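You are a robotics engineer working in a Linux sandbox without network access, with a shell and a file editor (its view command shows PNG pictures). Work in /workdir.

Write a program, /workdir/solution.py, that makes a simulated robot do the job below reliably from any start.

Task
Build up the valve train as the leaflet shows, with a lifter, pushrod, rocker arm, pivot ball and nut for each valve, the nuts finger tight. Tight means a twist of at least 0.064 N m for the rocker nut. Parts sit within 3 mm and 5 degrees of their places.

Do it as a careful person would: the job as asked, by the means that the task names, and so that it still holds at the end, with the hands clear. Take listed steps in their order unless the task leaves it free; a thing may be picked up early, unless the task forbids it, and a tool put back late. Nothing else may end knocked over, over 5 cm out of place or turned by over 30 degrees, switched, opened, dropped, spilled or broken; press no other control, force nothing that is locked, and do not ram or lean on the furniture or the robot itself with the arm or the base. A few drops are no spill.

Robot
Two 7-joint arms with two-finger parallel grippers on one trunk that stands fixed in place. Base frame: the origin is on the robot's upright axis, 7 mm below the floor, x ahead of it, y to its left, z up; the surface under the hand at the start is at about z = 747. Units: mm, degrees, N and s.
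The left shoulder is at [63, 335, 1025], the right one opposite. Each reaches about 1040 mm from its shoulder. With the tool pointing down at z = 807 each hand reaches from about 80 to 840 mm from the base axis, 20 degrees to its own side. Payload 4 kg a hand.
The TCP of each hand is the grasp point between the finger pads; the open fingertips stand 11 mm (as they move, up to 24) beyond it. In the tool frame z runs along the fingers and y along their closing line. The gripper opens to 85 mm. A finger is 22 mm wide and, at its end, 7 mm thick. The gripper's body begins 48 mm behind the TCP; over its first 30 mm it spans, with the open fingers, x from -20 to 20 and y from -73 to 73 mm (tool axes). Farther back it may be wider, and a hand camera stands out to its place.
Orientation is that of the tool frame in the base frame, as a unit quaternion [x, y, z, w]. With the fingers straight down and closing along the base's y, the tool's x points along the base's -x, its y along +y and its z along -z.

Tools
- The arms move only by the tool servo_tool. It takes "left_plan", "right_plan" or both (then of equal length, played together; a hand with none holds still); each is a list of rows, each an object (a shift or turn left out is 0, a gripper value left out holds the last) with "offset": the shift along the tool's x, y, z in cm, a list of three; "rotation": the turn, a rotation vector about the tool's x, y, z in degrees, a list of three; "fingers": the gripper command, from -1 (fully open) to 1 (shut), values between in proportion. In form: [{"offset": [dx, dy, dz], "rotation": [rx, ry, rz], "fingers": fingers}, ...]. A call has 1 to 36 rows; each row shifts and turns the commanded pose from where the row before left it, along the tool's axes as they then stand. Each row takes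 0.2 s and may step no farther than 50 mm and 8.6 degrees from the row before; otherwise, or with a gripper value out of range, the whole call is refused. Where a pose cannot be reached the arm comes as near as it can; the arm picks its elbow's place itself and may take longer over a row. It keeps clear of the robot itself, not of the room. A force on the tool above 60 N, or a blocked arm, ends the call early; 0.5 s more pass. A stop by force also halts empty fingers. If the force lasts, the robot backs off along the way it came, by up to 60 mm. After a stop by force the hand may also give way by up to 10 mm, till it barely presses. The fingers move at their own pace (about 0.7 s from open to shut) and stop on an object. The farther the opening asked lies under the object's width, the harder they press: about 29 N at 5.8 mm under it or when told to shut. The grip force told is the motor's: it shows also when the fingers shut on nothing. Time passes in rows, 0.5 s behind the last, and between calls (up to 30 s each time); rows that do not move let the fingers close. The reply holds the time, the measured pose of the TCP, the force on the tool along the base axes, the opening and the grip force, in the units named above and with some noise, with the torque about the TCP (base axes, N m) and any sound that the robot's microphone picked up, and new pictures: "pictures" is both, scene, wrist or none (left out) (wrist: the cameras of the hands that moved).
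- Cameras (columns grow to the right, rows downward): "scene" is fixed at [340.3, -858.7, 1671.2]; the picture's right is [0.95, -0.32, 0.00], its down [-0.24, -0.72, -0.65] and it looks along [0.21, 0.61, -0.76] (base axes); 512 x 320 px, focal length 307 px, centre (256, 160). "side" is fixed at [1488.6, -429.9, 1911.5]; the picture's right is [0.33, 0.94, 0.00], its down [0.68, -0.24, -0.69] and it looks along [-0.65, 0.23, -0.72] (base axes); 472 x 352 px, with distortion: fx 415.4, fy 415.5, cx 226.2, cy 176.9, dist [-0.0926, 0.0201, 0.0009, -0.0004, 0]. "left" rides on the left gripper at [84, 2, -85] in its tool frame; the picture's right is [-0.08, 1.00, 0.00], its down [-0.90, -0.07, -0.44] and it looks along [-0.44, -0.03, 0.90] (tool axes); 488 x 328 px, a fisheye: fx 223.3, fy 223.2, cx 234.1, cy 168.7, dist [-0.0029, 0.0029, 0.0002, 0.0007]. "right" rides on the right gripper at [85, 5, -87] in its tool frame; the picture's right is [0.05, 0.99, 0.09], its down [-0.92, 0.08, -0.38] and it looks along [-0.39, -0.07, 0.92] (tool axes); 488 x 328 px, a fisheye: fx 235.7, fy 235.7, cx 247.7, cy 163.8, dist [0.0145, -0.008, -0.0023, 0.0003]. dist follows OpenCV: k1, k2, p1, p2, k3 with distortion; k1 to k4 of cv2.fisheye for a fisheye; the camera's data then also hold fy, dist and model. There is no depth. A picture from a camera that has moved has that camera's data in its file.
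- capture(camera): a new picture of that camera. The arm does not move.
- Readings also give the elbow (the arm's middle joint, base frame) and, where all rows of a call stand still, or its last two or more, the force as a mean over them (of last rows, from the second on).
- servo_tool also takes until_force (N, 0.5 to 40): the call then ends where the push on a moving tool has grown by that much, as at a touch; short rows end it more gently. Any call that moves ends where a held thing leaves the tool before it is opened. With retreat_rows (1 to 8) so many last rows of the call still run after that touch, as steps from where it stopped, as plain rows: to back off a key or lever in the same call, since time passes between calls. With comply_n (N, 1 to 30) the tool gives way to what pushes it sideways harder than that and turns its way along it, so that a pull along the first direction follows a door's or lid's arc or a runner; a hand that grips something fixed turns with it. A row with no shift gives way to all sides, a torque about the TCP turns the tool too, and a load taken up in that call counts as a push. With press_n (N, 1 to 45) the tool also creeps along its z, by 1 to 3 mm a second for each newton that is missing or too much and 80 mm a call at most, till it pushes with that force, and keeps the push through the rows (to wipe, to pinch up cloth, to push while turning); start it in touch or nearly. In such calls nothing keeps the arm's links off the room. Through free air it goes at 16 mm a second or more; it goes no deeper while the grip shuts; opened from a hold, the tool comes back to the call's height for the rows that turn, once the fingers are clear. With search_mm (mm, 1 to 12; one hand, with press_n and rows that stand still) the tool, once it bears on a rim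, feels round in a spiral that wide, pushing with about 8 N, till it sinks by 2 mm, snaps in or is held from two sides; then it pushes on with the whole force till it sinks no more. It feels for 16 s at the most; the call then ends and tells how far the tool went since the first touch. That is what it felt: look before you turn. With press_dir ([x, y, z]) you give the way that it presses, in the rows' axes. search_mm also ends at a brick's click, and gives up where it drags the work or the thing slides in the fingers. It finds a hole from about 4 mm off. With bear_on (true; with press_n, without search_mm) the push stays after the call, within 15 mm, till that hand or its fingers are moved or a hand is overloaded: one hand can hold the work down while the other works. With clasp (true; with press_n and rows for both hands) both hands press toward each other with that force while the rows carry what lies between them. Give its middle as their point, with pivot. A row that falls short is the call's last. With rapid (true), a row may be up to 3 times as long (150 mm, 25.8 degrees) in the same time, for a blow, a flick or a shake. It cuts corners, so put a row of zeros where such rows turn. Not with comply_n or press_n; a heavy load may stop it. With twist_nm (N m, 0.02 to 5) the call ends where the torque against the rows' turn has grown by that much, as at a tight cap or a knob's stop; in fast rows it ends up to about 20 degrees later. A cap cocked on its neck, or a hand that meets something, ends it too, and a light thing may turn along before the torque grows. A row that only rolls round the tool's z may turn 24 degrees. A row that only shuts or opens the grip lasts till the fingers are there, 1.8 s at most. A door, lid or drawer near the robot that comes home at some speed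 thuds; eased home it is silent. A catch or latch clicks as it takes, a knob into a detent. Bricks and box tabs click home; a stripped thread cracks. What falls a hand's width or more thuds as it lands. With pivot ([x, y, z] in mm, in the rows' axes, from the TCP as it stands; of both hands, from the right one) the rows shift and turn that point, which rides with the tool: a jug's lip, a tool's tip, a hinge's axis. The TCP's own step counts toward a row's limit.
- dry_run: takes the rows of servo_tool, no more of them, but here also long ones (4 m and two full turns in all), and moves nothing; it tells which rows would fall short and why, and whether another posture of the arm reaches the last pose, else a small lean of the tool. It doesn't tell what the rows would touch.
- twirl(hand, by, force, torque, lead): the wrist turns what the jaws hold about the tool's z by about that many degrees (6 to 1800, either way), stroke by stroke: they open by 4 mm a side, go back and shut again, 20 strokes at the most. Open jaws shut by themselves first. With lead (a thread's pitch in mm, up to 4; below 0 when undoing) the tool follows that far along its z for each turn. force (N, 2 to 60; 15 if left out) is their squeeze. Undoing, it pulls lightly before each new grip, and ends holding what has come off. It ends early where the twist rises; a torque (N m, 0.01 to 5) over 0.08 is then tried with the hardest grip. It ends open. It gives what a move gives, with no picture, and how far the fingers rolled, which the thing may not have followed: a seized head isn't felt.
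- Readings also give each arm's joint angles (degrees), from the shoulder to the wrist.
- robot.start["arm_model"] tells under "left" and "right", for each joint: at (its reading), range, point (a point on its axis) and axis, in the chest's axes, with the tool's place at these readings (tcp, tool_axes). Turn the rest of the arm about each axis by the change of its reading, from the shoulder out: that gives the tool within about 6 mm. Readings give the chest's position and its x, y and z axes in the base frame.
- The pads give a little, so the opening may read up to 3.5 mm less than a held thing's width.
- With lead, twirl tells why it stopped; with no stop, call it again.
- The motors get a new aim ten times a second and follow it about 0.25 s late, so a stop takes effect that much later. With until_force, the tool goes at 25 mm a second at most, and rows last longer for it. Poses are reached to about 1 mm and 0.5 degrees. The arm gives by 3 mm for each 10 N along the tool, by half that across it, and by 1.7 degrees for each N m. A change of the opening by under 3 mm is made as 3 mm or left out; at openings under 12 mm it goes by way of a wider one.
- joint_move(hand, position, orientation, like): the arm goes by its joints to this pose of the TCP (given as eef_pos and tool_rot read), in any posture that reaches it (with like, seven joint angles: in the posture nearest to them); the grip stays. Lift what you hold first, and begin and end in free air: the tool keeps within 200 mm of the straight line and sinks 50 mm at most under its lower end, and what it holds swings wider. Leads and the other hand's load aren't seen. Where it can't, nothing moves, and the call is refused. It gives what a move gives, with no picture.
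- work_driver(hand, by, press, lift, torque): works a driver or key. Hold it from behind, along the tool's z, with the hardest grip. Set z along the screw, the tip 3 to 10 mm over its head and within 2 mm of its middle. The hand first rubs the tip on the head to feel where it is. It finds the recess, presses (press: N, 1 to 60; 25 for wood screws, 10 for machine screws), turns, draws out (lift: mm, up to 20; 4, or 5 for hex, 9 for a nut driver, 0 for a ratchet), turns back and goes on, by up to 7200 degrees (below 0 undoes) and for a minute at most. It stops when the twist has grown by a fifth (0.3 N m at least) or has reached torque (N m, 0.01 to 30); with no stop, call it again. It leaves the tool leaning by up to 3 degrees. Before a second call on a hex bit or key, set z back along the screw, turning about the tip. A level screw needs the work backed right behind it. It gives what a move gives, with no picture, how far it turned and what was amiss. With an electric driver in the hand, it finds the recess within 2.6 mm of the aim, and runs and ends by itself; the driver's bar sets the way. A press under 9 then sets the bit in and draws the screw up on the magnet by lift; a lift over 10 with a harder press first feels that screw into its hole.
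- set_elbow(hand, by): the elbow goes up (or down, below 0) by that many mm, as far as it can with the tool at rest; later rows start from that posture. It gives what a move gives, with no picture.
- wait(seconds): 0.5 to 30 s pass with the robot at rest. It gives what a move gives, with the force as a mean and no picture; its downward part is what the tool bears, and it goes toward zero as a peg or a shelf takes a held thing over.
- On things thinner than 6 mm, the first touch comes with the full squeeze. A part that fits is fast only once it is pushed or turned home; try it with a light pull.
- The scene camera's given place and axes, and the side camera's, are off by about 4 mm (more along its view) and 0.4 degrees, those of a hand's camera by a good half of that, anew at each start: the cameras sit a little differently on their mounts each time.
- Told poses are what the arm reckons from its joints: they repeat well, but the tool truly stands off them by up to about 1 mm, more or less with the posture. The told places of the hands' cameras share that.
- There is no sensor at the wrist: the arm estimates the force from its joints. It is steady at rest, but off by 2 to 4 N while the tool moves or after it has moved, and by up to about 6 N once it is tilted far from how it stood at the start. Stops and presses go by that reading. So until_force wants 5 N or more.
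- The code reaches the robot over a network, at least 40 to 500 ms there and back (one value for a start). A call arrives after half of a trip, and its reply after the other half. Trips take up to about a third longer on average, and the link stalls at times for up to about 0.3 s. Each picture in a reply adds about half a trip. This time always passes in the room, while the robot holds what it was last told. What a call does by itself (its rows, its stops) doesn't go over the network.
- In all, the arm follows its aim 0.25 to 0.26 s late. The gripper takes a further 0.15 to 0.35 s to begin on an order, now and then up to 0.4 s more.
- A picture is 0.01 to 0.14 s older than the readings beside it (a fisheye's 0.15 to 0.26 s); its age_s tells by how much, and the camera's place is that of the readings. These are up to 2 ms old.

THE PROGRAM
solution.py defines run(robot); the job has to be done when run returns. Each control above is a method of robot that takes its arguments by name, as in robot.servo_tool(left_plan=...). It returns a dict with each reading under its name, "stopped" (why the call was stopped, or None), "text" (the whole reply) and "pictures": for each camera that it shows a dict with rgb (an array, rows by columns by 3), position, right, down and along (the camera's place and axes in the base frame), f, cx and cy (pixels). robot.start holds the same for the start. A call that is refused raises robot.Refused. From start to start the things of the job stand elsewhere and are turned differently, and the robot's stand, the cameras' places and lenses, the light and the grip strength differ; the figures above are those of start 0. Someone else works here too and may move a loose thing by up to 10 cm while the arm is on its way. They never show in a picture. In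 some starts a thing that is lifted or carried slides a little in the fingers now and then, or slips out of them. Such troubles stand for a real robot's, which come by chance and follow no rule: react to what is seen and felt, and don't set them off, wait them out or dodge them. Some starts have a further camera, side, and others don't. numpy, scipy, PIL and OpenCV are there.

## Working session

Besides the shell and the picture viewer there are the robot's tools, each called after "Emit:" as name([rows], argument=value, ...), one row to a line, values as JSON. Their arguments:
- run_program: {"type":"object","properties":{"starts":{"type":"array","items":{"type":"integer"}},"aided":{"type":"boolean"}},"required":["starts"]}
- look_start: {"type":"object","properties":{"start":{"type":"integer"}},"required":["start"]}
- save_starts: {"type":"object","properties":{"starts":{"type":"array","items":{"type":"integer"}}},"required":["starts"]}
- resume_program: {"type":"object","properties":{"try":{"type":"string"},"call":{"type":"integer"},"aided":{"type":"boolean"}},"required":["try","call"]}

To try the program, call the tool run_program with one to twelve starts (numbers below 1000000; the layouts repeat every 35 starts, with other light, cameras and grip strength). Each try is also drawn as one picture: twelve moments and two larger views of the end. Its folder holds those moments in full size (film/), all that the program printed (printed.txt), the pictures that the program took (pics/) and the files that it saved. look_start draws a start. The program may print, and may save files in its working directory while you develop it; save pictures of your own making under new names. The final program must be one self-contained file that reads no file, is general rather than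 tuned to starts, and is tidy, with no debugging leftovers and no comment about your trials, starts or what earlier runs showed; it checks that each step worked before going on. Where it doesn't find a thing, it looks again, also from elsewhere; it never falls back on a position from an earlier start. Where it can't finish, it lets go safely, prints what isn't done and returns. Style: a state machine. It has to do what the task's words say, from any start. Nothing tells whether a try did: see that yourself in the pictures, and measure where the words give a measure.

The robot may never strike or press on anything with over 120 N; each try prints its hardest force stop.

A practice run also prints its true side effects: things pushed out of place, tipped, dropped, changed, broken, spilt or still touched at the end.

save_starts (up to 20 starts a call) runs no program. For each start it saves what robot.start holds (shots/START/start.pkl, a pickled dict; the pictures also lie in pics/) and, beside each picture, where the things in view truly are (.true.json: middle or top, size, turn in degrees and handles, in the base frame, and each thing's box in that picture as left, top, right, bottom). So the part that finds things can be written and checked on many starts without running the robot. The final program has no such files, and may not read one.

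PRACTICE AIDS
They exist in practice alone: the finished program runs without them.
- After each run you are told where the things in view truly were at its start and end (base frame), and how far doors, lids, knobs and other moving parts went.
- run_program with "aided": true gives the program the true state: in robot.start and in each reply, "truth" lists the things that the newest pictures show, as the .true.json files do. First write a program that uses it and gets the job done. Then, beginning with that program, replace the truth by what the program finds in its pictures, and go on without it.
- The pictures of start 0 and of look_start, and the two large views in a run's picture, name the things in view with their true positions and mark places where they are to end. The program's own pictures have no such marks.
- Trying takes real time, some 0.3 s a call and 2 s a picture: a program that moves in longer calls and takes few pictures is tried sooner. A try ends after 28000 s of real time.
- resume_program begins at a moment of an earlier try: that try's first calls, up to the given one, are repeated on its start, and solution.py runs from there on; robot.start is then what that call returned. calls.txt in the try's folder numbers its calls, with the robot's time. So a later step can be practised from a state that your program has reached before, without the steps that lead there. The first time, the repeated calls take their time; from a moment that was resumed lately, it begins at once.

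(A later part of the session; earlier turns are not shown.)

```bash
cd /workdir && cat src/i_planning.py src/j_steps.py
```

```text
# ---------------------------------------------------------------------------- planning

PAD_HALF_WIDTH, TIP_CLEARANCE, HOVER, STEEPEST = 11.0, 1.5, 45.0, 60


@dataclass
class Fitting:
    """How a kind of part is held and where it goes; poses are those for a valve at y = 0."""
    pinches: list
    symmetries: np.ndarray
    seat: np.ndarray
    stations: list


def pinches(points, directions, width, cost=0.0):
    """Ways to pinch a part, as (point between the pads, closing line, width, cost)."""
    return [(point, direction, width, cost) for point in points for direction in directions]


def fitting(ways, symmetries, seat, hover, release):
    return Fitting(ways, symmetries, seat, [shift(hover * Z) @ seat, shift(release * Z) @ seat])


def pushrod_at(lean, lift=0.0):
    return shift(BORE_X, 0, 76.3 + lift) @ turn(lean * Y) @ shift(0, 0, 66.4)


def fittings():
    around, either_end = polygon(0, 0, 0, 1, 24), np.concatenate([spins(24), spins(24) @ turn(180 * Y)])
    return {
        LIFTER: fitting(pinches([17 * Z], around, 21.5) + pinches([-17 * Z], around[::2], 21.5, 30),
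                        spins(24), shift(BORE_X, 0, 54.2), 42, 7),
        PUSHROD: Fitting(pinches([60 * Z, -60 * Z], around, 7.9), either_end, pushrod_at(16),
                         [pushrod_at(4, 20), pushrod_at(4), pushrod_at(14, 1)]),
        ROCKER: fitting(pinches([Z - 4 * X], (Y, -Y), 26.3) + pinches([Z - 16 * X, Z + 10 * X], (Y, -Y), 26.3, 8)
                        + pinches([2 * Z - 29 * X, 2 * Z + 27 * X], (Y, -Y), 26.3, 20)
                        + pinches([7 * Z - 4 * X], (Y, -Y), 26.3, 5) + pinches([-5 * X], (Z, -Z), 18.2)
                        + pinches(box((-5.5,), (-12, 12), (6,)), (Y, -Y), 2.3, 25),
                        spins(1), shift(5.6, 0, 209), 41, 0),
        BALL: fitting(pinches([3.5 * Z], around, 19.5), spins(24), shift(0, 0, 208), 38, 19),
        NUT: fitting(pinches([3 * Z, -3 * Z], around[::4], 16.2) + pinches([3 * Z, -3 * Z], around[2::4], 18.7, 4)
                     + pinches([0 * Z], (Z, -Z), 24.4, 10), either_end, shift(0, 0, 227), 26, 8),
    }


FITTINGS = fittings()


@dataclass
class Plan:
    """Which hand takes a part, how, and to which valve; with no valve it is only set down more handily."""
    cost: float
    arm: Arm
    part: Part
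    tool: np.ndarray
    width: float
    opening: int
    valve: int = None

    @property
    def held(self):
        return Part(self.part.kind, inverse(self.tool) @ self.part.pose)


def hover_over(tool, share=1.0):
    """The tool's pose so far along the way back from a grasp."""
    return shift(min(30 * share, 4) * Z) @ tool @ shift(0, 0, -HOVER * share)


def on_valve(engine, valve, pose):
    return engine @ shift(0, VALVE_YS[valve], 0) @ pose


def grasps(part, rolls):
    """Tool poses that pinch the part above the ground it lies on, with their widths and costs."""
    pitch, aside, short = box(range(-STEEPEST, STEEPEST + 1, 5), (-6, -3, 0, 3, 6, 8), (-3, 0, 3)).T
    pitches = np.array([turn(angle * Y) for angle in pitch])
    sine, cosine = np.abs(pitches[:, 0, 2]), pitches[:, 2, 2]
    tools, widths, costs = [np.zeros((0, 4, 4))], [[]], [[]]
    for (point, direction, width, cost), roll in itertools.product(FITTINGS[part.kind].pinches, rolls):
        point, across = apply(part.pose, point), unit(part.pose[:3, :3] @ direction)
        upright = frame(point, across, across[2] * across - Z) @ turn(roll * X)
        width = width * scale_of(part.pose) + 0.15 * abs(roll)
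        if abs(across[2]) < 0.55 and width < OPEN - 5 and point[2] > part.centre[2] - 12:
            height = point[2] - part.bottom - TIP_CLEARANCE - abs(upright[2, 1]) * (width / 2 + 10)
            depth = (height - (PAD_HALF_WIDTH - aside) * sine) / cosine
            depth = np.where(short < 0, depth, np.minimum(depth, 9)) - short
            inset = np.minimum(depth, PAD_HALF_WIDTH - np.abs(aside))
            poses = upright @ pitches
            poses[:, :3, 3] += ((np.where(pitch < 0, -1, 1) * aside)[:, None] * poses[:, :3, 0]
                                + (depth - tip_reach(width))[:, None] * poses[:, :3, 2])
            cost += lean_cost(poses) + 0.8 * (9 - inset) ** 2 + 0.3 * np.abs(aside) + 60 * abs(upright[2, 1])
            usable = (inset > 1.5) & (depth <= 9)
            tools.append(poses[usable])
            costs.append(cost[usable])
            widths.append(np.full(usable.sum(), width))
    return map(np.concatenate, (tools, widths, costs))


def lean_cost(tools):
    return 0.004 * np.degrees(np.arccos(np.clip(-tools[:, 2, 2], -1, 1))) ** 2


def seatings(bench, arm, held, width, valves, margin=3.0):
    """The ways in which a held part can go to a seat, as (cost, valve, the part's turn), best first."""
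    ways = FITTINGS[held.kind]
    choices = list(itertools.product(valves, ways.symmetries))
    tools = np.array([on_valve(bench.engine, valve, ways.stations) @ spin for valve, spin in choices])
    tools = tools @ inverse(held.pose)
    strain = arm.strain(tools).reshape(len(tools), -1).max(1)
    askew = 1 - np.abs(tools[:, 0, :3, 1] @ unit(bench.engine[:3, 1]))
    costs = 12 * strain + lean_cost(tools[:, 0]) + (60 if held.kind is PUSHROD else 8) * askew
    costs += 15 * (held.kind is PUSHROD) * (tools[:, 0, :3, 0] @ bench.engine[:3, 0] > 0)
    possible = (strain < 1.1 - 0.05 * margin) & (tools[:, 0, 2, 2] < -0.2)
    order = np.argsort(costs)
    for batch in np.split(order[possible[order]], [2, 40])[:2]:
        for station in range(len(ways.stations)):
            batch = batch[bench.leaves(margin, arm, tools[batch, station], hand_balls(round(width + 10)))]
        yield from ((costs[i], *choices[i]) for i in batch if arm.can_glide(tools[i]))


def resting_turn(held):
    """The tool's turn for setting a held part down, and the tilt that the part is then left with."""
    axis = unit(held.pose[:3, 2])
    up = unit(axis[2] * axis - Z + 1e-3 * X) if held.kind in (PUSHROD, NUT) else axis
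    lean = angle_between(up, -Z)
    hinge = unit(np.cross(up, -Z) + 1e-6 * Y)
    return turn(180 * Y) @ turn(min(lean, STEEPEST) * hinge), max(lean - STEEPEST, 0)


def free_grasps(bench, arm, part, rolls):
    """Plans for the grasps that the arm can reach and has room for, cheapest first."""
    tools, widths, costs = grasps(part, rolls)
    strain = np.maximum(arm.strain(tools), arm.strain(hover_over(tools)))
    costs = costs + 12 * strain
    order = np.argsort(costs)

    def with_slack(slack, margin, extra):
        for batch in np.split(order[strain[order] < 0.95], 8 * 2 ** np.arange(13)):
            openings = np.minimum(np.round(widths[batch] + slack), OPEN)
            free = np.ones(len(batch), bool)
            for opening, share in itertools.product(set(openings), (0, 1, 0.15, 0.4, 0.7)):
                tried = free & (openings == opening)
                poses = hover_over(tools[batch[tried]], share)
                free[tried] = bench.leaves(margin if share else 0.3, arm, poses, hand_balls(opening))
            for i, opening in zip(batch[free], openings[free]):
                yield Plan(costs[i] + extra, arm, part, tools[i], widths[i], opening)

    return heapq.merge(with_slack(16, 4, 0), with_slack(8, 1, 20), key=lambda plan: plan.cost)


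def direct_plan(bench, arm, part, valves):
    """The cheapest way for this arm to take the part straight to one of the valves; None if there is none."""
    best, tried = None, set()
    for plan in free_grasps(bench, arm, part, (0,)):
        if best and plan.cost > best.cost - 3:
            break
        alike = *(8 * plan.held.pose[:3, 2]).round(), part.kind is ROCKER and plan.held.pose[1, 1].round()
        if alike not in tried and plan.width > 5:
            tried.add(alike)
            for extra, valve, _ in itertools.islice(seatings(bench, arm, plan.held, plan.width, valves), 1):
                if best is None or plan.cost + extra < best.cost:
                    best = replace(plan, cost=plan.cost + extra, valve=valve)
    return best


def shifting_plan(bench, arm, part):
    """The cheapest way for this arm to take the part and set it down the right way up; None if there is none."""
    best = None
    for plan in itertools.islice(free_grasps(bench, arm, part, (0, -12, 12, -24, 24)), 3000):
        if best and plan.cost >= best.cost:
            break
        plan.cost += 2 * resting_turn(plan.held)[1]
        if best is None or plan.cost < best.cost:
            best = plan
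    return best
# ---------------------------------------------------------------------------- single steps


def parked(bench, arm):
    side = np.sign(arm.shoulder[1])
    place = arm.shoulder + 420 * bearing(65 * side)
    return frame((*place[:2], bench.table_z + 400), bearing(65 * side - 90), -Z)


def tour(bench, arm, lap):
    """Pictures of this arm's half of the table; later laps look from nearer and from elsewhere."""
    side = np.sign(arm.shoulder[1])
    ys = (0, 210, 420) if lap == 0 else (10 + 50 * (lap % 2), 190, 330, 470)
    front, back = (-170, 110) if lap == 0 else (-130 - 50 * (lap % 2), 70 + 70 * (lap % 2))
    stops = [((x, side * y, 0), 300 if lap else 410, -Z, -X) for x, row in ((front, ys), (back, ys[::-1])) for y in row]
    stops += [((0, 0, 170), 250, (0.5, -0.4 * side, -1), -side * Y), ((0, 0, 170), 250, (0.2, 0, -1), side * Y)]
    views = []
    for target, *how in stops:
        with contextlib.suppress(Trouble):
            views.append(bench.look_at(arm, apply(rigid(bench.engine), target), *how))
    return views


def close_views(bench, arm, place):
    """Two near pictures of a place, from either side of the line to the engine."""
    local = apply(inverse(bench.engine), place)
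    inward = unit((apply(bench.engine, np.clip(local, *np.transpose(BLOCK))) - place) * (1, 1, 0) + 1e-3 * X)
    aside = np.cross(Z, inward)
    aside *= np.sign(aside @ (place - arm.pose[:3, 3]))
    return [bench.look_at(arm, place, 185, 0.15 * inward + way * aside - Z) for way in (0.35, -0.35)]


def search(bench, views, kind, place, radius, count=1):
    """The parts of a kind that near pictures show about a place."""
    cells = bench.table.cells(2.5)
    cells = cells[np.linalg.norm((cells - place)[:, :2], axis=1) < radius]
    found = find_parts([view.halved() for view in views], bench.table, cells, {kind: count})
    return sift([settled(bench.table, right_way_round(views, part)) for part in found])


def seen_again(view, part):
    """The part as one more picture shows it, shifted and turned on its ground."""
    offsets = box(np.arange(-5, 5.1, 0.7), np.arange(-5, 5.1, 0.7), (0,))
    scores = likeness([view], part.kind, part.pose, offsets) - 0.02 * np.linalg.norm(offsets, axis=1)
    near = Part(part.kind, shift(offsets[scores.argmax()]) @ part.pose)
    return refine([view], near, (2, 1.5), (1, 1, 0.01, 0.01, 0.01, 3))


def seen_in_hand(view, held):
    """The held part as a picture shows it, slid and swivelled between the pads."""
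    def place(values):
        return shift(values[0], 0, values[1]) @ turn_about(17 * Z, values[2] * Y) @ held.pose

    def sights(values):
        return [(view, held.kind.shape, inverse(view.pose) @ view.tool @ place(values))]

    slides = box(np.arange(-9, 9.1, 0.6), (0,), np.arange(-9, 9.1, 1.5))
    swivels = np.arange(-14, 14.1, 0.5 if held.kind is PUSHROD else 2)
    scores = np.array([likeness([view], held.kind, view.tool @ place((0, 0, swivel)), slides @ view.tool[:3, :3].T)
                       - 0.008 * abs(swivel) - np.abs(slides) @ (0.01, 0, 0.02) for swivel in swivels])
    i, j = np.unravel_index(scores.argmax(), scores.shape)
    rough = np.array([slides[j, 0], slides[j, 2], swivels[i]])
    values = align(sights, rough, (1, 0.2, 0.5), (3, 2, 2), rough)
    pose = place(values)
    note("in hand", rough, values, "%.2f" % likeness([view], held.kind, view.tool @ pose)[0])  # dev
    return Part(held.kind, pose, likeness([view], held.kind, view.tool @ pose)[0])


def engine_offset(bench, view, held=None):
    """How this one picture shows the engine shifted, which is the arm's own error in this posture."""
    def sights(values):
        return [(view, ENGINE, inverse(view.pose) @ shift(values) @ bench.engine)]

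    view.screens = [(part.kind.shape, part.pose) for part in bench.fitted.values()]
    view.screens += [(held.kind.shape, view.tool @ held.pose)] if held else []
    offset = align(sights, np.zeros(3), (0.7, 0.7, 0.4), (3, 2, 2))
    note("engine offset", offset)  # dev
    return shift(offset)


def check_grip(arm, width):
    if not 0.85 * width - 3.5 < arm.gap < 1.16 * width + 1.5:
        raise Trouble(f"the fingers stand {arm.gap:.0f} mm apart on a part {width:.0f} mm wide")


def pick(bench, plan):
    """Takes up the planned part, after a last look at it."""
    arm, part = plan.arm, plan.part
    arm.open_to(plan.opening)
    bench.travel(arm, [hover_over(plan.tool)])
    view = bench.look(arm)
    seen = seen_again(view, part)
    note("hover", seen.centre - part.centre, "%.2f" % seen.score, shot=(view, seen))  # dev
    if seen.score < DOUBTFUL:
        raise Trouble(f"the {part.kind.name} is no longer where it was")
    steepness = unit(view.eye - part.centre)[2] ** 2
    slant = unit((view.eye - part.centre) * (1, 1, 0))
    moved = seen.centre - part.centre
    moved -= (1 - steepness) * (moved @ slant) * slant
    tool = shift(moved) @ plan.tool
    drop = bench.drop(tool, plan.opening)
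    arm.move(hover_over(tool, 0.8))
    arm.feel(hover_over(tool, 0.1), 5, 8)
    lower = 0.0
    if drop < 3:
        arm.settle(shift(3 * Z) @ tool)
        if arm.feel(shift(-(drop + 4) * Z) @ tool):
            lower = tool[2, 3] - drop - arm.pose[2, 3]
    note("touch", "%.1f %.1f" % (drop, lower))  # dev
    if lower < -3:
        raise Trouble(f"the fingers met something above the {part.kind.name}")
    tool = shift(-lower * Z) @ tool
    arm.settle(tool)
    error = (inverse(arm.pose) @ tool)[:3, 3] * (1, 0, 1)
    arm.open_to(0)
    arm.held = Part(part.kind, shift(error) @ plan.held.pose)
    bench.loose.remove(part)
    note("gap %.1f of %.1f" % (arm.gap, plan.width), arm.reading("contact_force"))  # dev
    check_grip(arm, plan.width)
    standing = part.kind is PUSHROD and abs(part.pose[2, 2]) > 0.8
    arm.move(shift(42 * part.pose[:3, 2] * np.sign(part.pose[2, 2]) if standing else 10 * Z) @ tool, step=10)


def bring(bench, arm, valve, width):
    """Brings the held part over its seat, and gives the tool's poses for putting it there."""
    stations = on_valve(bench.engine, valve, FITTINGS[arm.held.kind].stations)
    options = seatings(bench, arm, arm.held, width, [valve], 1.0)
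    tool = bench.travel(arm, (stations[0] @ spin @ inverse(arm.held.pose) for _, _, spin in options))
    stations = stations @ inverse(stations[0]) @ tool @ arm.held.pose
    view = bench.look(arm)
    check_grip(arm, width)
    arm.held = seen_in_hand(view, arm.held)
    offset = engine_offset(bench, view, arm.held)
    note("over seat", shot=(view, Part(arm.held.kind, view.tool @ arm.held.pose), offset @ bench.engine))  # dev
    tools = offset @ stations @ inverse(arm.held.pose)
    arm.settle(tools[0])
    return tools


def slip_on(arm, goal, leeway):
    """Lowers the held part into its bore or over its stud, feeling round if it bears too soon."""
    def height():
        return arm.pose[2, 3] - goal[2, 3]

    arm.feel(goal, 1.5)
    note("lowered", arm.pose[:3, 3] - goal[:3, 3], arm.reading("contact_force"))  # dev
    for width in 3, 5:
        if height() > leeway:
            reply = arm.follow([], rest=3, press_n=7, search_mm=width, press_dir=list(-arm.pose[2, :3]))
            note("searched", arm.pose[:3, 3] - goal[:3, 3], arm.reading("contact_force"), str(reply["stopped"])[30:70])  # dev
    if height() > leeway:
        raise Trouble(f"the {arm.held.kind.name} does not go down")
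    for _ in range(3):
        if height() > 5:
            arm.feel(shift(-height() * Z) @ arm.pose, 1.5, 8)


def stand_in_cup(arm, upright, leaning):
    """Sets the pushrod's foot into the lifter and leans the rod into its guide."""
    touched = arm.feel(shift(-5 * Z) @ upright, 1.5)
    height = arm.pose[2, 3] - upright[2, 3]
    note("foot", touched, arm.pose[:3, 3] - upright[:3, 3], arm.reading("contact_force"))  # dev
    if not touched or height > 5:
        raise Trouble("the pushrod's foot missed the lifter's cup")
    arm.move(shift(Z) @ arm.pose, shift(height * Z) @ leaning, step=4)
    note("leaned", arm.reading("contact_force"))  # dev


def let_go(bench, arm, width):
    """Opens the fingers and draws them off the part; gives the part as it was last held."""
    part = Part(arm.held.kind, arm.pose @ arm.held.pose, SURE)
    arm.open_to(width + 10)
    arm.held = None
    ways = [shift(30 * Z) @ arm.pose, arm.pose @ shift(0, 0, -30)]
    merits = np.minimum(bench.clearance(arm, ways, arm.hand), 6) - 10 * np.maximum(arm.strain(ways), 0.9)
    arm.move(ways[merits.argmax()], step=10)
    return part


def fit(bench, arm, valve, width):
    """Puts the held part in its place."""
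    kind = arm.held.kind
    tools = bring(bench, arm, valve, width)
    if kind is PUSHROD:
        stand_in_cup(arm, *tools[1:])
    else:
        beyond, leeway = {LIFTER: (0, 19), ROCKER: (3, 11), BALL: (0, 3), NUT: (3, 6)}[kind]
        slip_on(arm, shift(-beyond * Z) @ tools[1], leeway)
    return let_go(bench, arm, width)


def free_spots(bench, arm, taker):
    """Tool poses that set the held part down on bare table within easy reach of the taker, best first."""
    spots_ = bench.table.cells(30, 70)
    around = np.vstack([polygon(0, 0, 22, 25, 6), polygon(0, 0, 22, 55, 12), polygon(0, 0, 90, 90, 16)])
    room = bench.room((spots_[:, None] + around).reshape(-1, 3), np.full(len(spots_) * len(around), 20.0))
    spots_ = spots_[(room.reshape(len(spots_), -1).min(1) > 0) & (spots_[:, 2] < bench.table_z + 1)]
    tool = resting_turn(arm.held)[0]
    lying = Part(arm.held.kind, tool @ arm.held.pose)
    fingers = hand_balls(round(arm.gap + 10))
    lowest = min(lying.bottom, (apply(tool, fingers[:, :3])[:, 2] - fingers[:, 3]).min())
    turns = spins(12) @ shift(*-lying.centre[:2], 6 - lowest) @ tool
    tools = np.array([shift(spot) @ turns for spot in spots_]).reshape(-1, 4, 4)
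    probes = np.array([turn(180 * Y) @ turn(35 * bearing(way)) for way in range(0, 360, 90)])
    awkward = [np.minimum(*(taker.strain(shift(spot + 30 * Z) @ probes @ spin) for spin in spins(2))).mean()
               for spot in spots_]
    strain = arm.strain(tools)
    costs = np.linalg.norm(tools[:, :3, 3] - arm.pose[:3, 3], axis=1) + 400 * np.repeat(awkward, 12) + 100 * strain
    costs += 0.5 * np.abs(arm.postures(tools)[2] - arm.joints).max(1)
    for i in np.argsort(costs):
        if strain[i] < 0.9 and bench.clearance(arm, tools[i], fingers)[0] > 5:
            yield tools[i]


def set_down(bench, arm, taker):
    """Lays the held part on the table, as nearly the right way up as the hand allows."""
    above = bench.travel(arm, free_spots(bench, arm, taker))
    arm.feel(shift(-16 * Z) @ above)
    arm.move(shift(0.7 * Z) @ arm.pose)
    return let_go(bench, arm, arm.gap + 4)


def tighten(bench, arms, valve, nut):
    """Runs the nut down until it is finger tight."""
    scale = scale_of(bench.engine)
    flat = nut.pose[:3, 0] * (1, 1, 0)
    grips = frame(apply(bench.engine, (0, VALVE_YS[valve], 233)) + 24.3 * Z, flat, -Z) @ spins(6)
    costs = [10 * arm.strain(grips) + 0.01 * np.abs(arm.postures(grips)[2][:, 6] - 0) for arm in arms]
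    arm = arms[0]
    grip = grips[costs[0].argmin()]
    arm.open_to(30 * scale)
    bench.travel(arm, [shift(22 * Z) @ grip])
    view = arm.look()
    offset = engine_offset(bench, view)
    note("over nut", shot=(view, nut, offset @ bench.engine))  # dev
    grip = offset @ grip
    arm.settle(shift(20 * Z) @ grip)
    if arm.feel(grip, 4, 8):
        raise Trouble("the fingers met something on their way round the nut")
    arm.settle(grip)
    rolled = 0
    while rolled < 3300:
        reply = arm.link.call("twirl", hand=arm.side, by=720, lead=1.5 * scale, torque=0.11)
        rolled += reply["fingers rolled"]
        note("twirl", rolled, arm.pose[:3, 3] - grip[:3, 3], arm.joints, reply["stopped"])  # dev
        if reply["stopped"]:
            break
    arm.move(shift(25 * Z) @ arm.pose, step=10)
```

```bash
cd /workdir && cat src/k_job.py src/f_parts.py devrun.py
```

```text
# ---------------------------------------------------------------------------- the job


class State(enum.Enum):
    LOCATE = enum.auto()
    SURVEY = enum.auto()
    CHOOSE = enum.auto()
    INSPECT = enum.auto()
    PICK = enum.auto()
    FIT = enum.auto()
    SET_DOWN = enum.auto()
    RECOVER = enum.auto()
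    FINISH = enum.auto()
    END = enum.auto()


class Job:
    """The state machine: each state is a method that gives the next state."""

    MOST_LAPS, MOST_TROUBLES = 3, 5

    def __init__(self, robot):
        self.link = Link(robot)
        self.arms = [Arm(self.link, side) for side in ("right", "left")]
        self.bench = self.target = self.plan = None
        self.laps = self.troubles = 0

    def run(self, state=State.LOCATE):
        while state is not State.END:
            try:
                note(state.name, job=self)  # dev
                state = getattr(self, state.name.lower())()
            except Trouble as trouble:
                print(f"{state.name}: {trouble}")
                self.troubles += 1
                state = State.END if state is State.FINISH else State.RECOVER
                if self.troubles > self.MOST_TROUBLES + 3:
                    state = State.END

    def open_valves(self, kind):
        return [valve for valve in range(len(VALVE_YS)) if (kind, valve) not in self.bench.fitted]

    def wanted(self):
        return {kind: len(self.open_valves(kind)) for kind in KINDS if self.open_valves(kind)}

    def employ(self, arm):
        """Parks the other arm, so that only one is ever over the table."""
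        if arm is not self.arm:
            self.bench.travel(self.arm, [parked(self.bench, self.arm)])
            self.arm = arm
        return arm

    def plan_for(self, part):
        for planner in (functools.partial(direct_plan, valves=self.open_valves(part.kind)), shifting_plan):
            plans = [plan for arm in self.arms if (plan := planner(self.bench, arm, part))]
            if plans:
                return min(plans, key=lambda plan: plan.cost + 8 * (plan.arm is not self.arm))
        return None

    def locate(self):
        scene = View(self.link.readings["pictures"]["scene"], Mount())
        self.bench = Bench(spot_engine([scene, *(arm.first_view for arm in self.arms)], 740)[0])
        for arm in self.arms:
            arm.swing(parked(self.bench, arm))
        return State.SURVEY

    def survey(self):
        bench = self.bench
        views = [view for arm in self.arms for view in tour(bench, self.employ(arm), self.laps)]
        self.laps += 1
        if bench.table is None:
            views += [arm.first_view for arm in self.arms]
            for arm in self.arms:
                arm.mount.correct(spot_pads([view for view in views if view.mount is arm.mount]))
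            for view in views:
                mask_fingers(view, OPEN)
            bench.engine = calibrate(views, bench.engine, (10, 8, 6, 4, 3, 2, 2, 1.5))
            note("engine", bench.engine[:3, 3], "s%.3f" % scale_of(bench.engine), agreement(views, ENGINE, bench.engine))  # dev
            bench.table = Table(views, bench.engine)
        for view in views:
            view.screens = bench.table.screens
        found = find_parts(views, bench.table, bench.table.cells(3.5), self.wanted())
        bench.loose = [settled(bench.table, part) for kind, count in self.wanted().items()
                       for part in [part for part in found if part.kind is kind][:count]]
        bench.hunches = [part for part in found if not any(part.overlaps(other) for other in bench.loose)]
        note("found", [(p.kind.name[:3], round(p.score, 2)) for p in found if p.score < 0.7], len(found))  # dev
        return State.CHOOSE

    def choose(self):
        if not self.wanted() or self.troubles > self.MOST_TROUBLES:
            return State.FINISH
        kind = next(iter(self.wanted()))
        parts = [part for part in self.bench.loose + self.bench.hunches if part.kind is kind]
        if not parts:
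            return State.SURVEY if self.laps < self.MOST_LAPS else State.FINISH
        self.target = max(parts, key=lambda part: (min(part.score, SURE), abs(part.centre[1])))
        return State.INSPECT

    def inspect(self):
        bench, guess = self.bench, self.target
        plan = self.plan_for(guess) if guess.score > LIKELY else None
        arm = plan.arm if plan else min(self.arms, key=lambda arm: np.linalg.norm(arm.shoulder - guess.centre))
        views = close_views(bench, self.employ(arm), guess.centre)
        (bench.loose if guess in bench.loose else bench.hunches).remove(guess)
        found = search(bench, views, guess.kind, guess.centre, 20)
        note("inspect", guess.kind.name, guess.centre, [(p.centre - guess.centre, round(p.score, 2)) for p in found[:2]],  # dev
             shot=(views[0], (found or [guess])[0]), shot2=(views[1], (found or [guess])[0]))  # dev
        if not found or found[0].score < 0.6:
            found = search(bench, views, guess.kind, guess.centre, 130, 3)
            bench.loose = sift(bench.loose + [part for part in found if discounted(bench.table, part).score > SURE])
            return State.CHOOSE
        self.target = found[0]
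        bench.loose = [part for part in bench.loose if not part.overlaps(self.target)] + [self.target]
        self.plan = self.plan_for(self.target)
        if self.plan is None:
            self.target.score = LIKELY + 0.01
            raise Trouble(f"no grasp for the {guess.kind.name}")
        note("plan", describe(self.plan))  # dev
        return State.PICK

    def pick(self):
        self.employ(self.plan.arm)
        pick(self.bench, self.plan)
        return State.SET_DOWN if self.plan.valve is None else State.FIT

    def fit(self):
        bench, valve = self.bench, self.plan.valve
        part = fit(bench, self.arm, valve, self.plan.width)
        seated = Part(part.kind, on_valve(bench.engine, valve, FITTINGS[part.kind].seat), SURE)
        if part.kind is NUT:
            bench.fitted[part.kind, valve] = part
            tighten(bench, [self.arm], valve, part)
        bench.fitted[part.kind, valve] = seated
        note("seated", shot=(self.arm.look(), seated))  # dev
        return State.CHOOSE

    def set_down(self):
        kind = self.arm.held.kind
        seats = [on_valve(self.bench.engine, valve, FITTINGS[kind].seat)[:3, 3] for valve in self.open_valves(kind)]
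        taker = min(self.arms, key=lambda arm: np.linalg.norm(seats - arm.shoulder, axis=1).min())
        self.target = set_down(self.bench, self.arm, taker)
        self.bench.loose.append(self.target)
        return State.INSPECT

    def recover(self):
        arm = self.arm
        if arm.held and arm.gap > 3:
            arm.move(arm.drawn_in(shift(25 * Z) @ arm.pose), step=5)
            return State.SET_DOWN
        if arm.held:
            self.bench.hunches.append(Part(arm.held.kind, shift(self.bench.table.ground([arm.pose[:3, 3]])), DOUBTFUL))
            arm.held = None
        arm.move(arm.pose @ shift(0, 0, -25), step=10)
        return State.CHOOSE

    def finish(self):
        self.bench.travel(self.arm, [parked(self.bench, self.arm)])
        for kind, count in self.wanted().items():
            print(f"Not done: {count} x {kind.name}")
        return State.END


def run(robot):
    Job(robot).run()
# ---------------------------------------------------------------------------- the parts

BLACK, STEEL, ZINC = np.eye(3)


@dataclass(eq=False)
class Kind:
    """A sort of part. Its frame lies at its middle, with z up as it sits in the engine."""
    name: str
    shape: Shape
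    spots: np.ndarray
    rests: list
    clarity: float


@dataclass(eq=False)
class Part:
    kind: Kind
    pose: np.ndarray
    score: float = 0.0

    @property
    def centre(self):
        return self.pose[:3, 3]

    @property
    def bottom(self):
        return apply(self.pose, self.kind.shape.corners)[:, 2].min()

    @property
    def core(self):
        """Points well inside the part."""
        spans = [np.linspace(-0.6, 0.6, 7 if size > 20 else 3) * size for size in self.kind.shape.high]
        return apply(self.pose, box(*spans))

    @property
    def balls(self):
        """Balls (x, y, z, radius) that cover the part."""
        sizes = self.kind.shape.high
        radius = np.hypot(*np.sort(sizes)[:2])
        end = np.eye(3)[sizes.argmax()] * max(sizes.max() - 0.7 * radius, 0)
        return np.column_stack([apply(self.pose, np.linspace(-end, end, 9)), np.full(9, radius)])

    def overlaps(self, other):
        if np.linalg.norm(self.centre - other.centre) > self.kind.shape.high.max() + other.kind.shape.high.max():
            return False
        return any(np.all(np.abs(apply(inverse(a.pose), b.core)) < a.kind.shape.high - 1, axis=1).any()
                   for a, b in ((self, other), (other, self)))


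def spots(points, normals, finish):
    """Points with the finish that they show toward their normal, or to all sides if it is zero."""
    return np.hstack([np.broadcast_to(values, (len(points), 3)) for values in (points, normals, finish)])


def rests(tilt, headings, span=360):
    """A way to lie on level ground, as its turns."""
    return [turn(span * i / headings * Z) @ turn(tilt) for i in range(headings)]


def lifter_kind():
    radius, top = 10.75, 25.15
    edges = [ring(0, 0, top, radius, 20), ring(0, 0, top, 7.9, 16), flanks(0, 0, radius, (-top, top), 6),
             ring(0, 0, -top, radius, 14), ring(0, 0, -3.3, radius, 10), ring(0, 0, 3.3, radius, 10)]
    around = polygon(0, 0, 0, 1, 8)
    marks = [spots(4 * around + top * Z, Z, BLACK), spots(9.3 * around + top * Z, Z, STEEL),
             spots(6 * around - top * Z, -Z, STEEL), spots(radius * around, around, BLACK),
             *(spots(radius * around + z * Z, around, STEEL) for z in (-14, 14))]
    return Kind("lifter", Shape([post(0, 0, radius, (-top, top), 24)], edges), np.vstack(marks),
                [rests(0 * Y, 1), rests(90 * Y, 24), rests(180 * Y, 1)], 0.55)


def pushrod_kind():
    radius, top = 3.95, 70.4
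    solid = np.vstack([post(0, 0, radius, (3 - top, top - 3)), post(0, 0, 1.5, (-top, top))])
    ends = [np.hstack([np.tile((top - radius) * end * Z, (8, 1)), polygon(0, 0, 0, 1, 8), np.full((8, 1), radius)])
            for end in (-1, 1)]
    shape = Shape([solid], [flanks(0, 0, radius, (8 - top, top - 8), 7)], ends)
    return Kind("pushrod", shape, spots(box((0,), (0,), range(-25, 56, 10)), 0, BLACK),
                [rests(0 * Y, 1), rests(90 * Y, 36, 180)], 0.6)


def rocker_kind():
    half, wall = 13.15, 10.85
    ridge = [(-38.8, 3.6), (-20.2, 9.1), (13.2, 9.1), (38.8, 3.6)]
    belly = [(-23.8, -1.5), (-19.2, -9.1), (8.1, -9.1), (12.7, -1.5)]
    solids = [box((-19.2, 8.1), (-half, half), (-9.1, -6.8)), box((-38.8, -22), (-half, half), (-1.5, 2)),
              box((11, 38.8), (-half, half), (-1.5, 2)), post(-29.8, 0, 5, (2, 6), 8)]
    edges = [line((x, -wall, 2), (x, wall, 2), 3.5) for x in (-38.8, -22, 11, 38.8)]
    edges += [rectangle((-11.6, 0.5), (-5.6, 5.6), z, 4) for z in (-6.8, -9.1)]
    edges += [ring(-29.8, 0, 2.5, 5.5, 8), *(line((x, -half, -9.1), (x, half, -9.1), 3.5) for x in (-19.2, 8.1))]
    rims = []
    for side in (1, -1):
        ys = (side * wall, side * half)
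        solids += [slab(ridge + [(-38.8, -1.5), (38.8, -1.5)], ys), slab(belly, ys)]
        edges.append(chain(slab(ridge, ys[1:]), 4.5))
        rims.append(chain(slab([(-38.8, -1.5), *belly, (38.8, -1.5)], ys[1:]), 6))
    marks = spots(box((-34, -26, 16, 24, 33), (-7, 7), (2,)), 0, ZINC)
    return Kind("rocker arm", Shape(solids, edges, rims), marks,
                [rests(0 * X, 36), rests(180 * X, 36), rests(90 * X, 36), rests(-90 * X, 36)], 0.52)


def ball_kind():
    radius, top, equator, bore = 9.75, 5.55, 2.75, 5.15
    rings = [polygon(0, 0, z, np.sqrt(radius ** 2 - min(z - equator, 0) ** 2), 16)
             for z in (top, equator, 0, -2.2, -4, -top)]
    round_side = np.hstack([np.tile(equator * Z, (26, 1)), Shape.BEVELS, np.full((26, 1), radius)])
    edges = [ring(0, 0, top, radius, 20), ring(0, 0, top, bore, 12), ring(0, 0, -top, bore, 12)]
    marks = [spots(polygon(0, 0, top, 7.5, 8), Z, STEEL), spots(polygon(0, 0, -3.5, 7.5, 8), -Z, STEEL + BLACK)]
    return Kind("pivot ball", Shape([np.vstack(rings)], edges, [round_side]), np.vstack(marks),
                [rests(0 * Y, 1), rests(50 * Y, 8), rests(90 * Y, 8), rests(180 * Y, 1)], 0.75)


def nut_kind():
    top = 12.2
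    corners = apply(turn(30 * Z), polygon(0, 0, 0, 9.35, 6))
    edges = [line(corner - top * Z, corner + top * Z, 5) for corner in corners]
    rims = [chain(corners + z * Z, 3, closed=True) for z in (-top, top)]
    marks = [spots(0.6 * corners + z * Z, 0, BLACK) for z in (-8, 8)]
    return Kind("nut", Shape([np.vstack([corners - top * Z, corners + top * Z])], edges, rims), np.vstack(marks),
                [rests(90 * Y, 9, 180), rests(0 * Y, 3, 60)], 0.54)


KINDS = LIFTER, PUSHROD, ROCKER, BALL, NUT = lifter_kind(), pushrod_kind(), rocker_kind(), ball_kind(), nut_kind()
"""dev harness, appended to the library in solution.py"""
import sys,time,pickle,traceback,glob,os
sys.path.insert(0,'/workdir')
import devlog
cv2.setNumThreads(1)
ROBOT=None
def describe(pl):
    if pl is None: return '-'
    return '%s c%.0f p%+.0f r%.0f w%.0f o%d v%s'%(pl.arm.side[0],pl.cost,np.sign(pl.tool[2,0])*angle_between(pl.tool[:3,2],-Z),90-angle_between(pl.tool[:3,1],Z),pl.width,pl.opening-pl.width,pl.valve)
def pk(p): return None if p is None else (KINDS.index(p.kind),p.pose,p.score)
def unpk(p): return None if p is None else Part(KINDS[p[0]],p[1],p[2])
def note(*a,job=None,**shots):
    if ROBOT is None:
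        if os.environ.get('NOTE'): print('   ',*a)
        return
    print('%4d %4.0f %3.0f'%(ROBOT.n,ROBOT.t,time.process_time()),'' if job else '    ',*a)
    def put(**d): pickle.dump(dict(d,n=ROBOT.n),SHOTS); SHOTS.flush()
    for s in shots.values():
        v=s[0]; pic=dict(v.picture,rgb=cv2.imencode('.png',np.ascontiguousarray(v.picture['rgb']))[1])
        put(tag=a[0],pic=pic,tool=v.tool,err=v.mount.error,wood=v.mount.wood,clear=cv2.imencode('.png',v.clear)[1],part=pk(s[1]),engine=s[2] if len(s)>2 else None)
    if job and job.bench and job.bench.table:
        b=job.bench; t=b.table; pl=job.plan
        if not hasattr(t,'dumped'):
            t.dumped=1; put(tag='table',engine=t.engine,trays=[(TRAYS.index(s),p) for s,p in t.trays],top=(t.top[0].corners,t.top[1]),relief=vars(t.clutter[0]))
        put(tag='state',state=a[0],engine=b.engine,loose=[pk(p) for p in b.loose],fitted={(KINDS.index(k),v):pk(p) for (k,v),p in b.fitted.items()},held=pk(job.arm.held),arm=job.arm.side,
            mounts={x.side:(x.mount.error,x.mount.wood) for x in job.arms},target=b.loose.index(job.target) if job.target in b.loose else None,
            plan=pl and dict(vars(pl),arm=pl.arm.side,part=pk(pl.part)),simple={k:v for k,v in vars(job).items() if isinstance(v,(int,float,set))})
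def records(path):
    out=[]
    with open(path+'/shots.pkl','rb') as f:
        while True:
            try: out.append(pickle.load(f))
            except EOFError: return out
class Still:
    def __init__(s,d): s.start=d
def restore(path,n,state=None):
    """the job as it was at the last state change up to call n"""
    L=devlog.read(path+'/log.pkl',1); R=records(path); job=Job(Still(L[0][2]))
    t=next(r for r in R if r['tag']=='table'); s=[r for r in R if r['tag']=='state' and r['n']<=n and state in(None,r['state'])][-1]
    for e in L[:n+1]: job.link.readings.update({k:v for k,v in e[2].items() if k!='pictures'})
    b=job.bench=Bench(s['engine']); tb=b.table=Table.__new__(Table); rel=Relief.__new__(Relief); vars(rel).update(t['relief'])
    tb.engine=t['engine']; tb.trays=[(TRAYS[i],p) for i,p in t['trays']]; tb.top=Shape([t['top'][0]]),t['top'][1]; tb.clutter=rel,t['engine']
    b.loose=[unpk(p) for p in s['loose']]; b.fitted={(KINDS[k],v):unpk(p) for (k,v),p in s['fitted'].items()}
    A={a.side:a for a in job.arms}; job.arm=A[s['arm']]; job.arm.held=unpk(s['held']); vars(job).update(s['simple'])
    for h,(e,w) in s['mounts'].items(): A[h].mount.correct(e); A[h].mount.wood=w
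    job.target=None if s['target'] is None else b.loose[s['target']]
    if s['plan']: job.plan=Plan(**dict(s['plan'],arm=A[s['plan']['arm']],part=job.target or unpk(s['plan']['part'])))
    return job,State[s['state']],L[:n+1]
def run(robot):
    global ROBOT,SHOTS
    out=sys.stdout; sys.stdout=open('out.txt','w',buffering=1); np.set_printoptions(precision=1,suppress=True,linewidth=250,legacy='1.25')
    SHOTS=open('shots.pkl','wb')
    try:
        if robot.start['time_s']>0:
            path,n=open('/workdir/resume.txt').read().split(); job,state,L=restore('/workdir/runs/'+path,int(n))
            ROBOT=job.link.robot=devlog.Logged(robot,devlog.read('/workdir/runs/'+path+'/log.pkl',0)[:int(n)+1]); job.link.readings.update(robot.start); job.troubles=0; job.run(state)
        else: ROBOT=devlog.Logged(robot); Job(ROBOT).run()
    except Exception: traceback.print_exc(file=sys.stdout)
    sys.stdout=out
```

```bash
cd /workdir && cat src/g_finding.py src/e_ground.py
```

```text
# ---------------------------------------------------------------------------- finding parts

SURE, LIKELY, DOUBTFUL = 0.7, 0.5, 0.33


def evidence(view, kind, pose, offsets):
    """How well the edges and the finish of a part fit the picture at each offset, and how much that counts."""
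    eye = apply(inverse(pose), view.eye)
    points, tangents = kind.shape.outline(eye)
    along = np.subtract(*view.project(apply(pose, [points + tangents, points])))
    length = np.linalg.norm(along, axis=1) + 1e-6
    across = np.float32([along[:, 1] ** 2 - along[:, 0] ** 2, -2 * along.prod(1)] / length ** 2)
    points = apply(pose, points)
    grain, shown = view.sample(view.project(points, offsets), view.grain)
    if len(offsets) == 1:
        shown &= view.unscreened(points + offsets)
    fit = (grain[..., 0] * across[0] + grain[..., 1] * across[1]) * shown
    lengthwise = length * (0.5 + 0.45 * unit(across @ length) @ across)
    edges = [fit @ share / (shown @ share + 0.3) for share in (lengthwise, length - lengthwise)]
    edges = 0.65 * np.minimum(*edges) + 0.35 * np.maximum(*edges)
    marks, normals, finishes = kind.spots[:, :3], kind.spots[:, 3:6], kind.spots[:, 6:]
    facing = np.where(normals.any(1), ramp(normals @ unit(eye), 0.6, 0.9), 1)
    found, clear = view.sample(view.project(apply(pose, marks), offsets), view.finishes)
    finish = (np.minimum(np.einsum("ijk,jk->ij", found, finishes), 1) * clear @ facing + 0.2) / (clear @ facing + 0.5)
    return edges, finish, shown.mean(1) ** 3 * (330 / np.linalg.norm(eye)) ** 2 * 330 * length.mean() / view.focal[0]


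def likeness(views, kind, pose, offsets=np.zeros((1, 3)), open_to=1.0):
    """How much the views look like this part at each offset, from about 0 to 1."""
    edges, finish, weights = np.moveaxis([evidence(view, kind, pose, offsets) for view in views], 1, 0)
    weights = weights * open_to
    weights /= weights.sum(0) + 0.08
    return (edges * weights).sum(0) * (0.3 + 0.7 * (finish * weights).sum(0)) / kind.clarity


def best_views(views, points, count):
    """The nearest views that show the points."""
    def merit(view):
        shown = view.sample(view.project(points))[1]
        shown[shown] = view.unscreened(points[shown])
        return shown.mean() / np.linalg.norm(view.eye - points.mean(0)) ** 2

    rated = sorted(((merit(view), i) for i, view in enumerate(views)), reverse=True)
    return [views[i] for value, i in rated[:count] if value > 0]


def refine(views, part, reaches, leeway=(5, 5, 3, 8, 8, 20)):
    """The part, moved onto its edges in the pictures."""
    def place(values):
        return shift(values[:3]) @ turn_about(part.centre, values[3:]) @ part.pose

    def sights(values):
        pose = place(values)
        return [(view, part.kind.shape, camera @ pose) for view, camera in zip(views, cameras)]

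    cameras = [inverse(view.pose) for view in views]
    pose = place(align(sights, np.zeros(6), leeway, reaches))
    return Part(part.kind, pose, likeness(views, part.kind, pose)[0])


def busy_cells(views, table, cells):
    """The cells of the ground near which the views show edges in more than one direction."""
    total, weights = 0, 1e-3
    points, to_engine = cells + 8 * Z, inverse(table.engine)
    for view in views:
        values, shown = view.sample(view.project(points), view.bustle)
        shown[shown] = ~ENGINE_BULK.hides(apply(to_engine, points[shown]), apply(to_engine, view.eye))
        weight = shown * (300 / np.linalg.norm(points - view.eye, axis=-1)) ** 4
        total, weights = total + weight * np.minimum(values, 0.25), weights + weight
    return cells[total > 0.19 * weights]


def guesses(views, table, cells, kind, turns):
    """The best places for a part that lies in one of these turns on one of these cells, best first."""
    found = []
    tiles = np.unique(cells[:, :2] // 90, axis=0, return_inverse=True)[1].ravel()
    for tile in np.unique(tiles):
        places = cells[tiles == tile]
        middle = places.mean(0)
        near = best_views(views, places[::5] + 10 * Z, 3)
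        open_to = np.array([view.unscreened(places + 20 * Z) for view in near]) + 0.2
        for rest in turns if near else ():
            pose = rest @ scaled(scale_of(table.engine))
            pose = shift(middle - apply(pose, kind.shape.corners)[:, 2].min() * Z) @ pose
            scores = likeness(near, kind, pose, places - middle, open_to)
            found += [Part(kind, shift(places[i] - middle) @ pose, scores[i])
                      for i in np.argsort(-scores)[:12] if scores[i] > 0.15]
    return sorted(found, key=lambda part: -part.score)


def firm_up(views, guess):
    """The best fit of a part near a guess."""
    views = best_views(views, guess.core + 5 * Z, 6)
    if not views:
        return Part(guess.kind, guess.pose)
    offsets = box((-2.4, -1.2, 0, 1.2, 2.4), (-2.4, -1.2, 0, 1.2, 2.4), (-4, 0, 4))
    scores = likeness(views, guess.kind, guess.pose, offsets) - 0.01 * np.abs(offsets[:, 2])
    return refine(views, Part(guess.kind, shift(offsets[scores.argmax()]) @ guess.pose), (2, 1.5, 1.5))


def right_way_round(views, part):
    """The best fit of the part as it is, end for end, or upside down."""
    def merit(fit):
        explained = sum(len(fit.kind.shape.outline(apply(inverse(fit.pose), view.eye))[0]) for view in views)
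        return (fit.score + 0.04 * fit.pose[2, 2]) * explained ** 0.4

    flips = {LIFTER: [Y], BALL: [Y], ROCKER: [X, Y, Z]}.get(part.kind, [])
    return max((firm_up(views, Part(part.kind, part.pose @ turn(180 * axis))) for axis in (0 * Z, *flips)), key=merit)


def settled(table, part):
    """The part, set square on the ground if it is seen to lie nearly so."""
    pose = part.pose
    if part.kind in (LIFTER, PUSHROD, BALL):
        pose = frame(part.centre, np.cross(Z, pose[:3, 2] + 1e-6 * X), pose[:3, 2]) @ scaled(scale_of(pose))
    ups = np.vstack([Z, -Z, polygon(0, 0, 0, 1, 6 if part.kind is NUT else 4)]) @ rigid(pose)[:3, :3].T
    up = ups[ups[:, 2].argmax()]
    if angle_between(up, Z) < 120 / part.kind.shape.high.max() - 1.5:
        pose = turn_about(part.centre, angle_between(up, Z) * unit(np.cross(up, Z))) @ pose
    sunk = table.ground(part.core)[:, 2] - Part(part.kind, pose).bottom
    sunk = sunk[np.abs(sunk).argmin()]
    return Part(part.kind, shift(sunk * (abs(sunk) < 3) * Z) @ pose, part.score)


def discounted(table, part):
    """The engine's bolt heads look like pivot balls, so a ball that is seen at one is only a hunch."""
    at_bolt = part.kind is BALL and np.linalg.norm(apply(table.engine, BOLTS) - part.centre, axis=1).min() < 9
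    return Part(part.kind, part.pose, min(part.score, DOUBTFUL + 0.05 * part.score)) if at_bolt else part


def sift(parts):
    """The best of these parts that do not take up one another's room."""
    kept = []
    for part in sorted(parts, key=lambda part: -part.score):
        if not any(part.overlaps(other) for other in kept):
            kept.append(part)
    return kept


def find_kind(views, table, cells, kind, turns, count, known):
    """Parts of one kind; each place gets a few tries before the next is looked at."""
    found, tries = [], {}
    for guess in guesses(views, table, cells, kind, turns):
        place = next((other for other in tries if guess.overlaps(other)), guess)
        if tries.get(place, 0) >= 3 or any(guess.overlaps(other) for other in known if other.score > 0.85):
            continue
        if distance_from(ENGINE, table.engine, guess.core + 2 * Z, 1).min() < -3.5:
            continue
        if place is guess and len(tries) >= count:
            break
        tries[place] = tries.get(place, 0) + 1
        found.append(discounted(table, firm_up(views, guess)))
    return [part for part in found if distance_from(ENGINE, table.engine, part.core + 2 * Z, 1).min() > -2]


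def rod_in_sleeve(views, table, foot):
    """The best fit of a pushrod that stands on this spot, leaning any way."""
    leans = np.vstack([0 * Z, polygon(0, 0, 0, 3, 6), polygon(0, 0, 0, 6, 12)])
    poses = [shift(foot) @ turn(lean) @ scaled(scale_of(table.engine)) @ shift(PUSHROD.shape.high * Z) for lean in leans]
    return max((firm_up(views, Part(PUSHROD, pose)) for pose in poses), key=lambda part: part.score)


def find_parts(views, table, cells, wanted):
    """The parts on these cells, best first; parts that lie unusually are sought while some are missing."""
    feet = [foot for foot in table.sleeves if np.abs(cells - foot).max(1).min() < 5] if PUSHROD in wanted else []
    found = [rod_in_sleeve(views, table, foot) for foot in feet]
    cells = busy_cells(views, table, cells)
    for way in range(max(len(kind.rests) for kind in wanted)):
        for kind, count in wanted.items():
            lacking = count - sum(part.kind is kind and part.score > SURE for part in found)
            if lacking > 0 and way < len(kind.rests):
                found = sift(found + find_kind(views, table, cells, kind, kind.rests[way], lacking + 3 + 5 * (kind is BALL), found))
                for part in found:
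                    if part.score > 0.85:
                        cells = cells[distance_from(part.kind.shape, part.pose, cells + 6 * Z, 5) > 3]
    return [part for part in found if part.score > DOUBTFUL]
# ---------------------------------------------------------------------------- the table


def largest_patches(mask, count):
    """The largest connected patches of a mask, each as a mask."""
    labels, _ = ndimage.label(mask)
    sizes = np.bincount(labels.ravel())[1:]
    return [labels == i + 1 for i in np.argsort(-sizes)[:count]]


def enclosing_rectangle(points):
    """The level pose, facing about along x, and the size of the least rectangle round the points."""
    centre, _, angle = cv2.minAreaRect(points[:, :2].astype(np.float32))
    pose = shift(*centre, 0) @ turn(((angle + 45) % 90 - 45) * Z)
    return pose, np.ptp(apply(inverse(pose), points), axis=0)[:2]


def learn_wood(views, engine):
    """Notes the colour that the table near the engine has in each camera."""
    points = apply(engine, box((-200, -170, -140, 115, 140), range(-300, 301, 20), (0,)))
    for mount in {view.mount for view in views}:
        samples = [view.sample(view.project(points), view.tones) for view in views if view.mount is mount]
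        mount.wood = np.median(np.vstack([tones[clear] for tones, clear in samples]), axis=0)


def ground_votes(views, engine, cells):
    """For each cell, the share of the views that show wood there, and the share that show a tray."""
    votes, counts = 0, 0
    for view in views:
        found, clear = view.sample(view.project(apply(engine, cells)), view.grounds)
        clear[clear] = ~ENGINE_BULK.hides(cells[clear], apply(inverse(engine), view.eye))
        votes, counts = votes + found * clear[..., None], counts + clear[..., None]
    return np.moveaxis(votes / np.maximum(counts, 1), -1, 0)


def fit_tray(views, engine, cells):
    """The shape and pose of the tray that covers these cells."""
    rough, size = enclosing_rectangle(cells)
    shape = TRAYS[int(size.prod() > 36500)]
    if abs(size[1] - 2 * shape.high[0]) < abs(size[0] - 2 * shape.high[0]) - 30:
        rough = rough @ turn(-np.copysign(90, rough[1, 0]) * Z)

    def place(values):
        return engine @ rough @ shift(*values[:2], 0) @ turn(values[2] * Z)

    def sights(values):
        return [(view, shape, inverse(view.pose) @ place(values)) for view in views]

    return shape, place(align(sights, np.zeros(3), [5, 5, 5], (4, 2, 2)))


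class Relief:
    """Things of unknown shape: over each covered cell, solid up to where some view shows wood behind."""

    STEP = 10.0

    def __init__(self, views, engine, cells, covered):
        columns = cells[covered][:, None] + box((0,), (0,), np.arange(0, 330, self.STEP))
        free = np.zeros(columns.shape[:2], bool)
        for view in views if covered.any() else ():
            found, clear = view.sample(view.project(apply(engine, columns)), view.grounds)
            free |= ndimage.binary_opening(clear & (found[..., 0] > 0.5), np.ones((1, 4)))
        heights = np.zeros(covered.shape)
        heights[covered] = self.STEP * np.cumprod(~free, axis=1).sum(1)
        self.heights = ndimage.grey_closing(heights, 5) * ndimage.binary_propagation(heights > 90, mask=covered)
        for patch in largest_patches(self.heights > 0, 1):
            self.heights[patch] = np.minimum(self.heights, self.easel(cells, patch))[patch]
        air = self.heights[..., None] <= np.arange(0, 450, self.STEP)
        self.field = self.STEP * (ndimage.distance_transform_edt(air) - 1)
        self.low, self.high = cells[0, 0], cells[-1, -1] + heights.max() * Z

    @staticmethod
    def easel(cells, patch):
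        """How high the leaflet, which leans back from a long straight edge, can be over this patch."""
        columns = np.flatnonzero(patch.any(0))
        front = cells[patch.argmax(0)[columns], columns]
        depths = [(front @ bearing(yaw), bearing(yaw)) for yaw in range(-30, 31)]
        depth, back = max(depths, key=lambda pair: np.sum(pair[0] < pair[0].min() + 12))
        if np.sum(depth < depth.min() + 15) < 25:
            return np.inf
        return 1.8 * (cells @ back - depth.min() + 15)

    def distance(self, points, exact_within=np.inf):
        found = ndimage.map_coordinates(self.field, (points - self.low).T / self.STEP, order=1, mode="nearest")
        return np.minimum(found, exact_within)


class Table:
    """The table top with the engine, the trays and the other things that stand on it."""

    def __init__(self, views, engine):
        self.engine = engine
        learn_wood(views, engine)
        cells = grid(np.arange(-400, 600, 5), np.arange(-750, 750, 5))
        wood, tray = ground_votes(views, engine, cells + TRAY_TOP / 2 * Z)
        self.trays = [fit_tray(views, engine, cells[patch])
                      for patch in largest_patches(tray > 0.4, 2) if patch.sum() > 600]
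        bare, = largest_patches(ndimage.binary_opening(wood + tray > 0.6, iterations=3), 1)
        middle, size = enclosing_rectangle(cells[bare])
        self.top = Shape([box(*zip(-size / 2, size / 2), (-200, 200))]), engine @ middle
        points = apply(engine, cells.reshape(-1, 3))
        covered = (wood < 0.3).ravel() & (distance_from(*self.top, points) < 5)
        for shape, pose in self.screens:
            covered &= distance_from(shape, pose, points, 15) > 12
        covered = ndimage.binary_opening(covered.reshape(wood.shape), np.ones((7, 7)))
        self.clutter = Relief(views, engine, cells[::2, ::2], covered[::2, ::2]), engine

    @property
    def screens(self):
        return [(ENGINE, self.engine), *self.trays]

    @property
    def sleeves(self):
        return [foot for shape, pose in self.trays if shape is TRAYS[0] for foot in apply(pose, SLEEVES)]

    def ground(self, points):
        """The points, each moved up or down onto the table, a tray or the engine's foot."""
        result = np.array(points, float)
        result[:, 2] = self.engine[2, 3]
        decks = [(PLATE, self.engine), (SHELF, self.engine)]
        decks += [(np.column_stack([shape.low, [*shape.high[:2], TRAY_TOP]]), pose) for shape, pose in self.trays]
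        for limits, pose in decks:
            (low, high), local = np.transpose(limits), apply(inverse(pose), points)
            result[((low < local) & (local < high))[:, :2].all(1), 2] = apply(pose, high)[2]
        return result

    def cells(self, step, inset=0.0):
        """Points all over the open ground."""
        shape, pose = self.top
        xs, ys = (np.arange(low + inset, high - inset, step) for low, high in zip(shape.low[:2], shape.high))
        points = self.ground(apply(pose, grid(xs, ys).reshape(-1, 3)))
        return points[(distance_from(*self.clutter, points) > -5)
                      & (distance_from(ENGINE_BULK, self.engine, points + 10 * Z, 5) > 4)]
```

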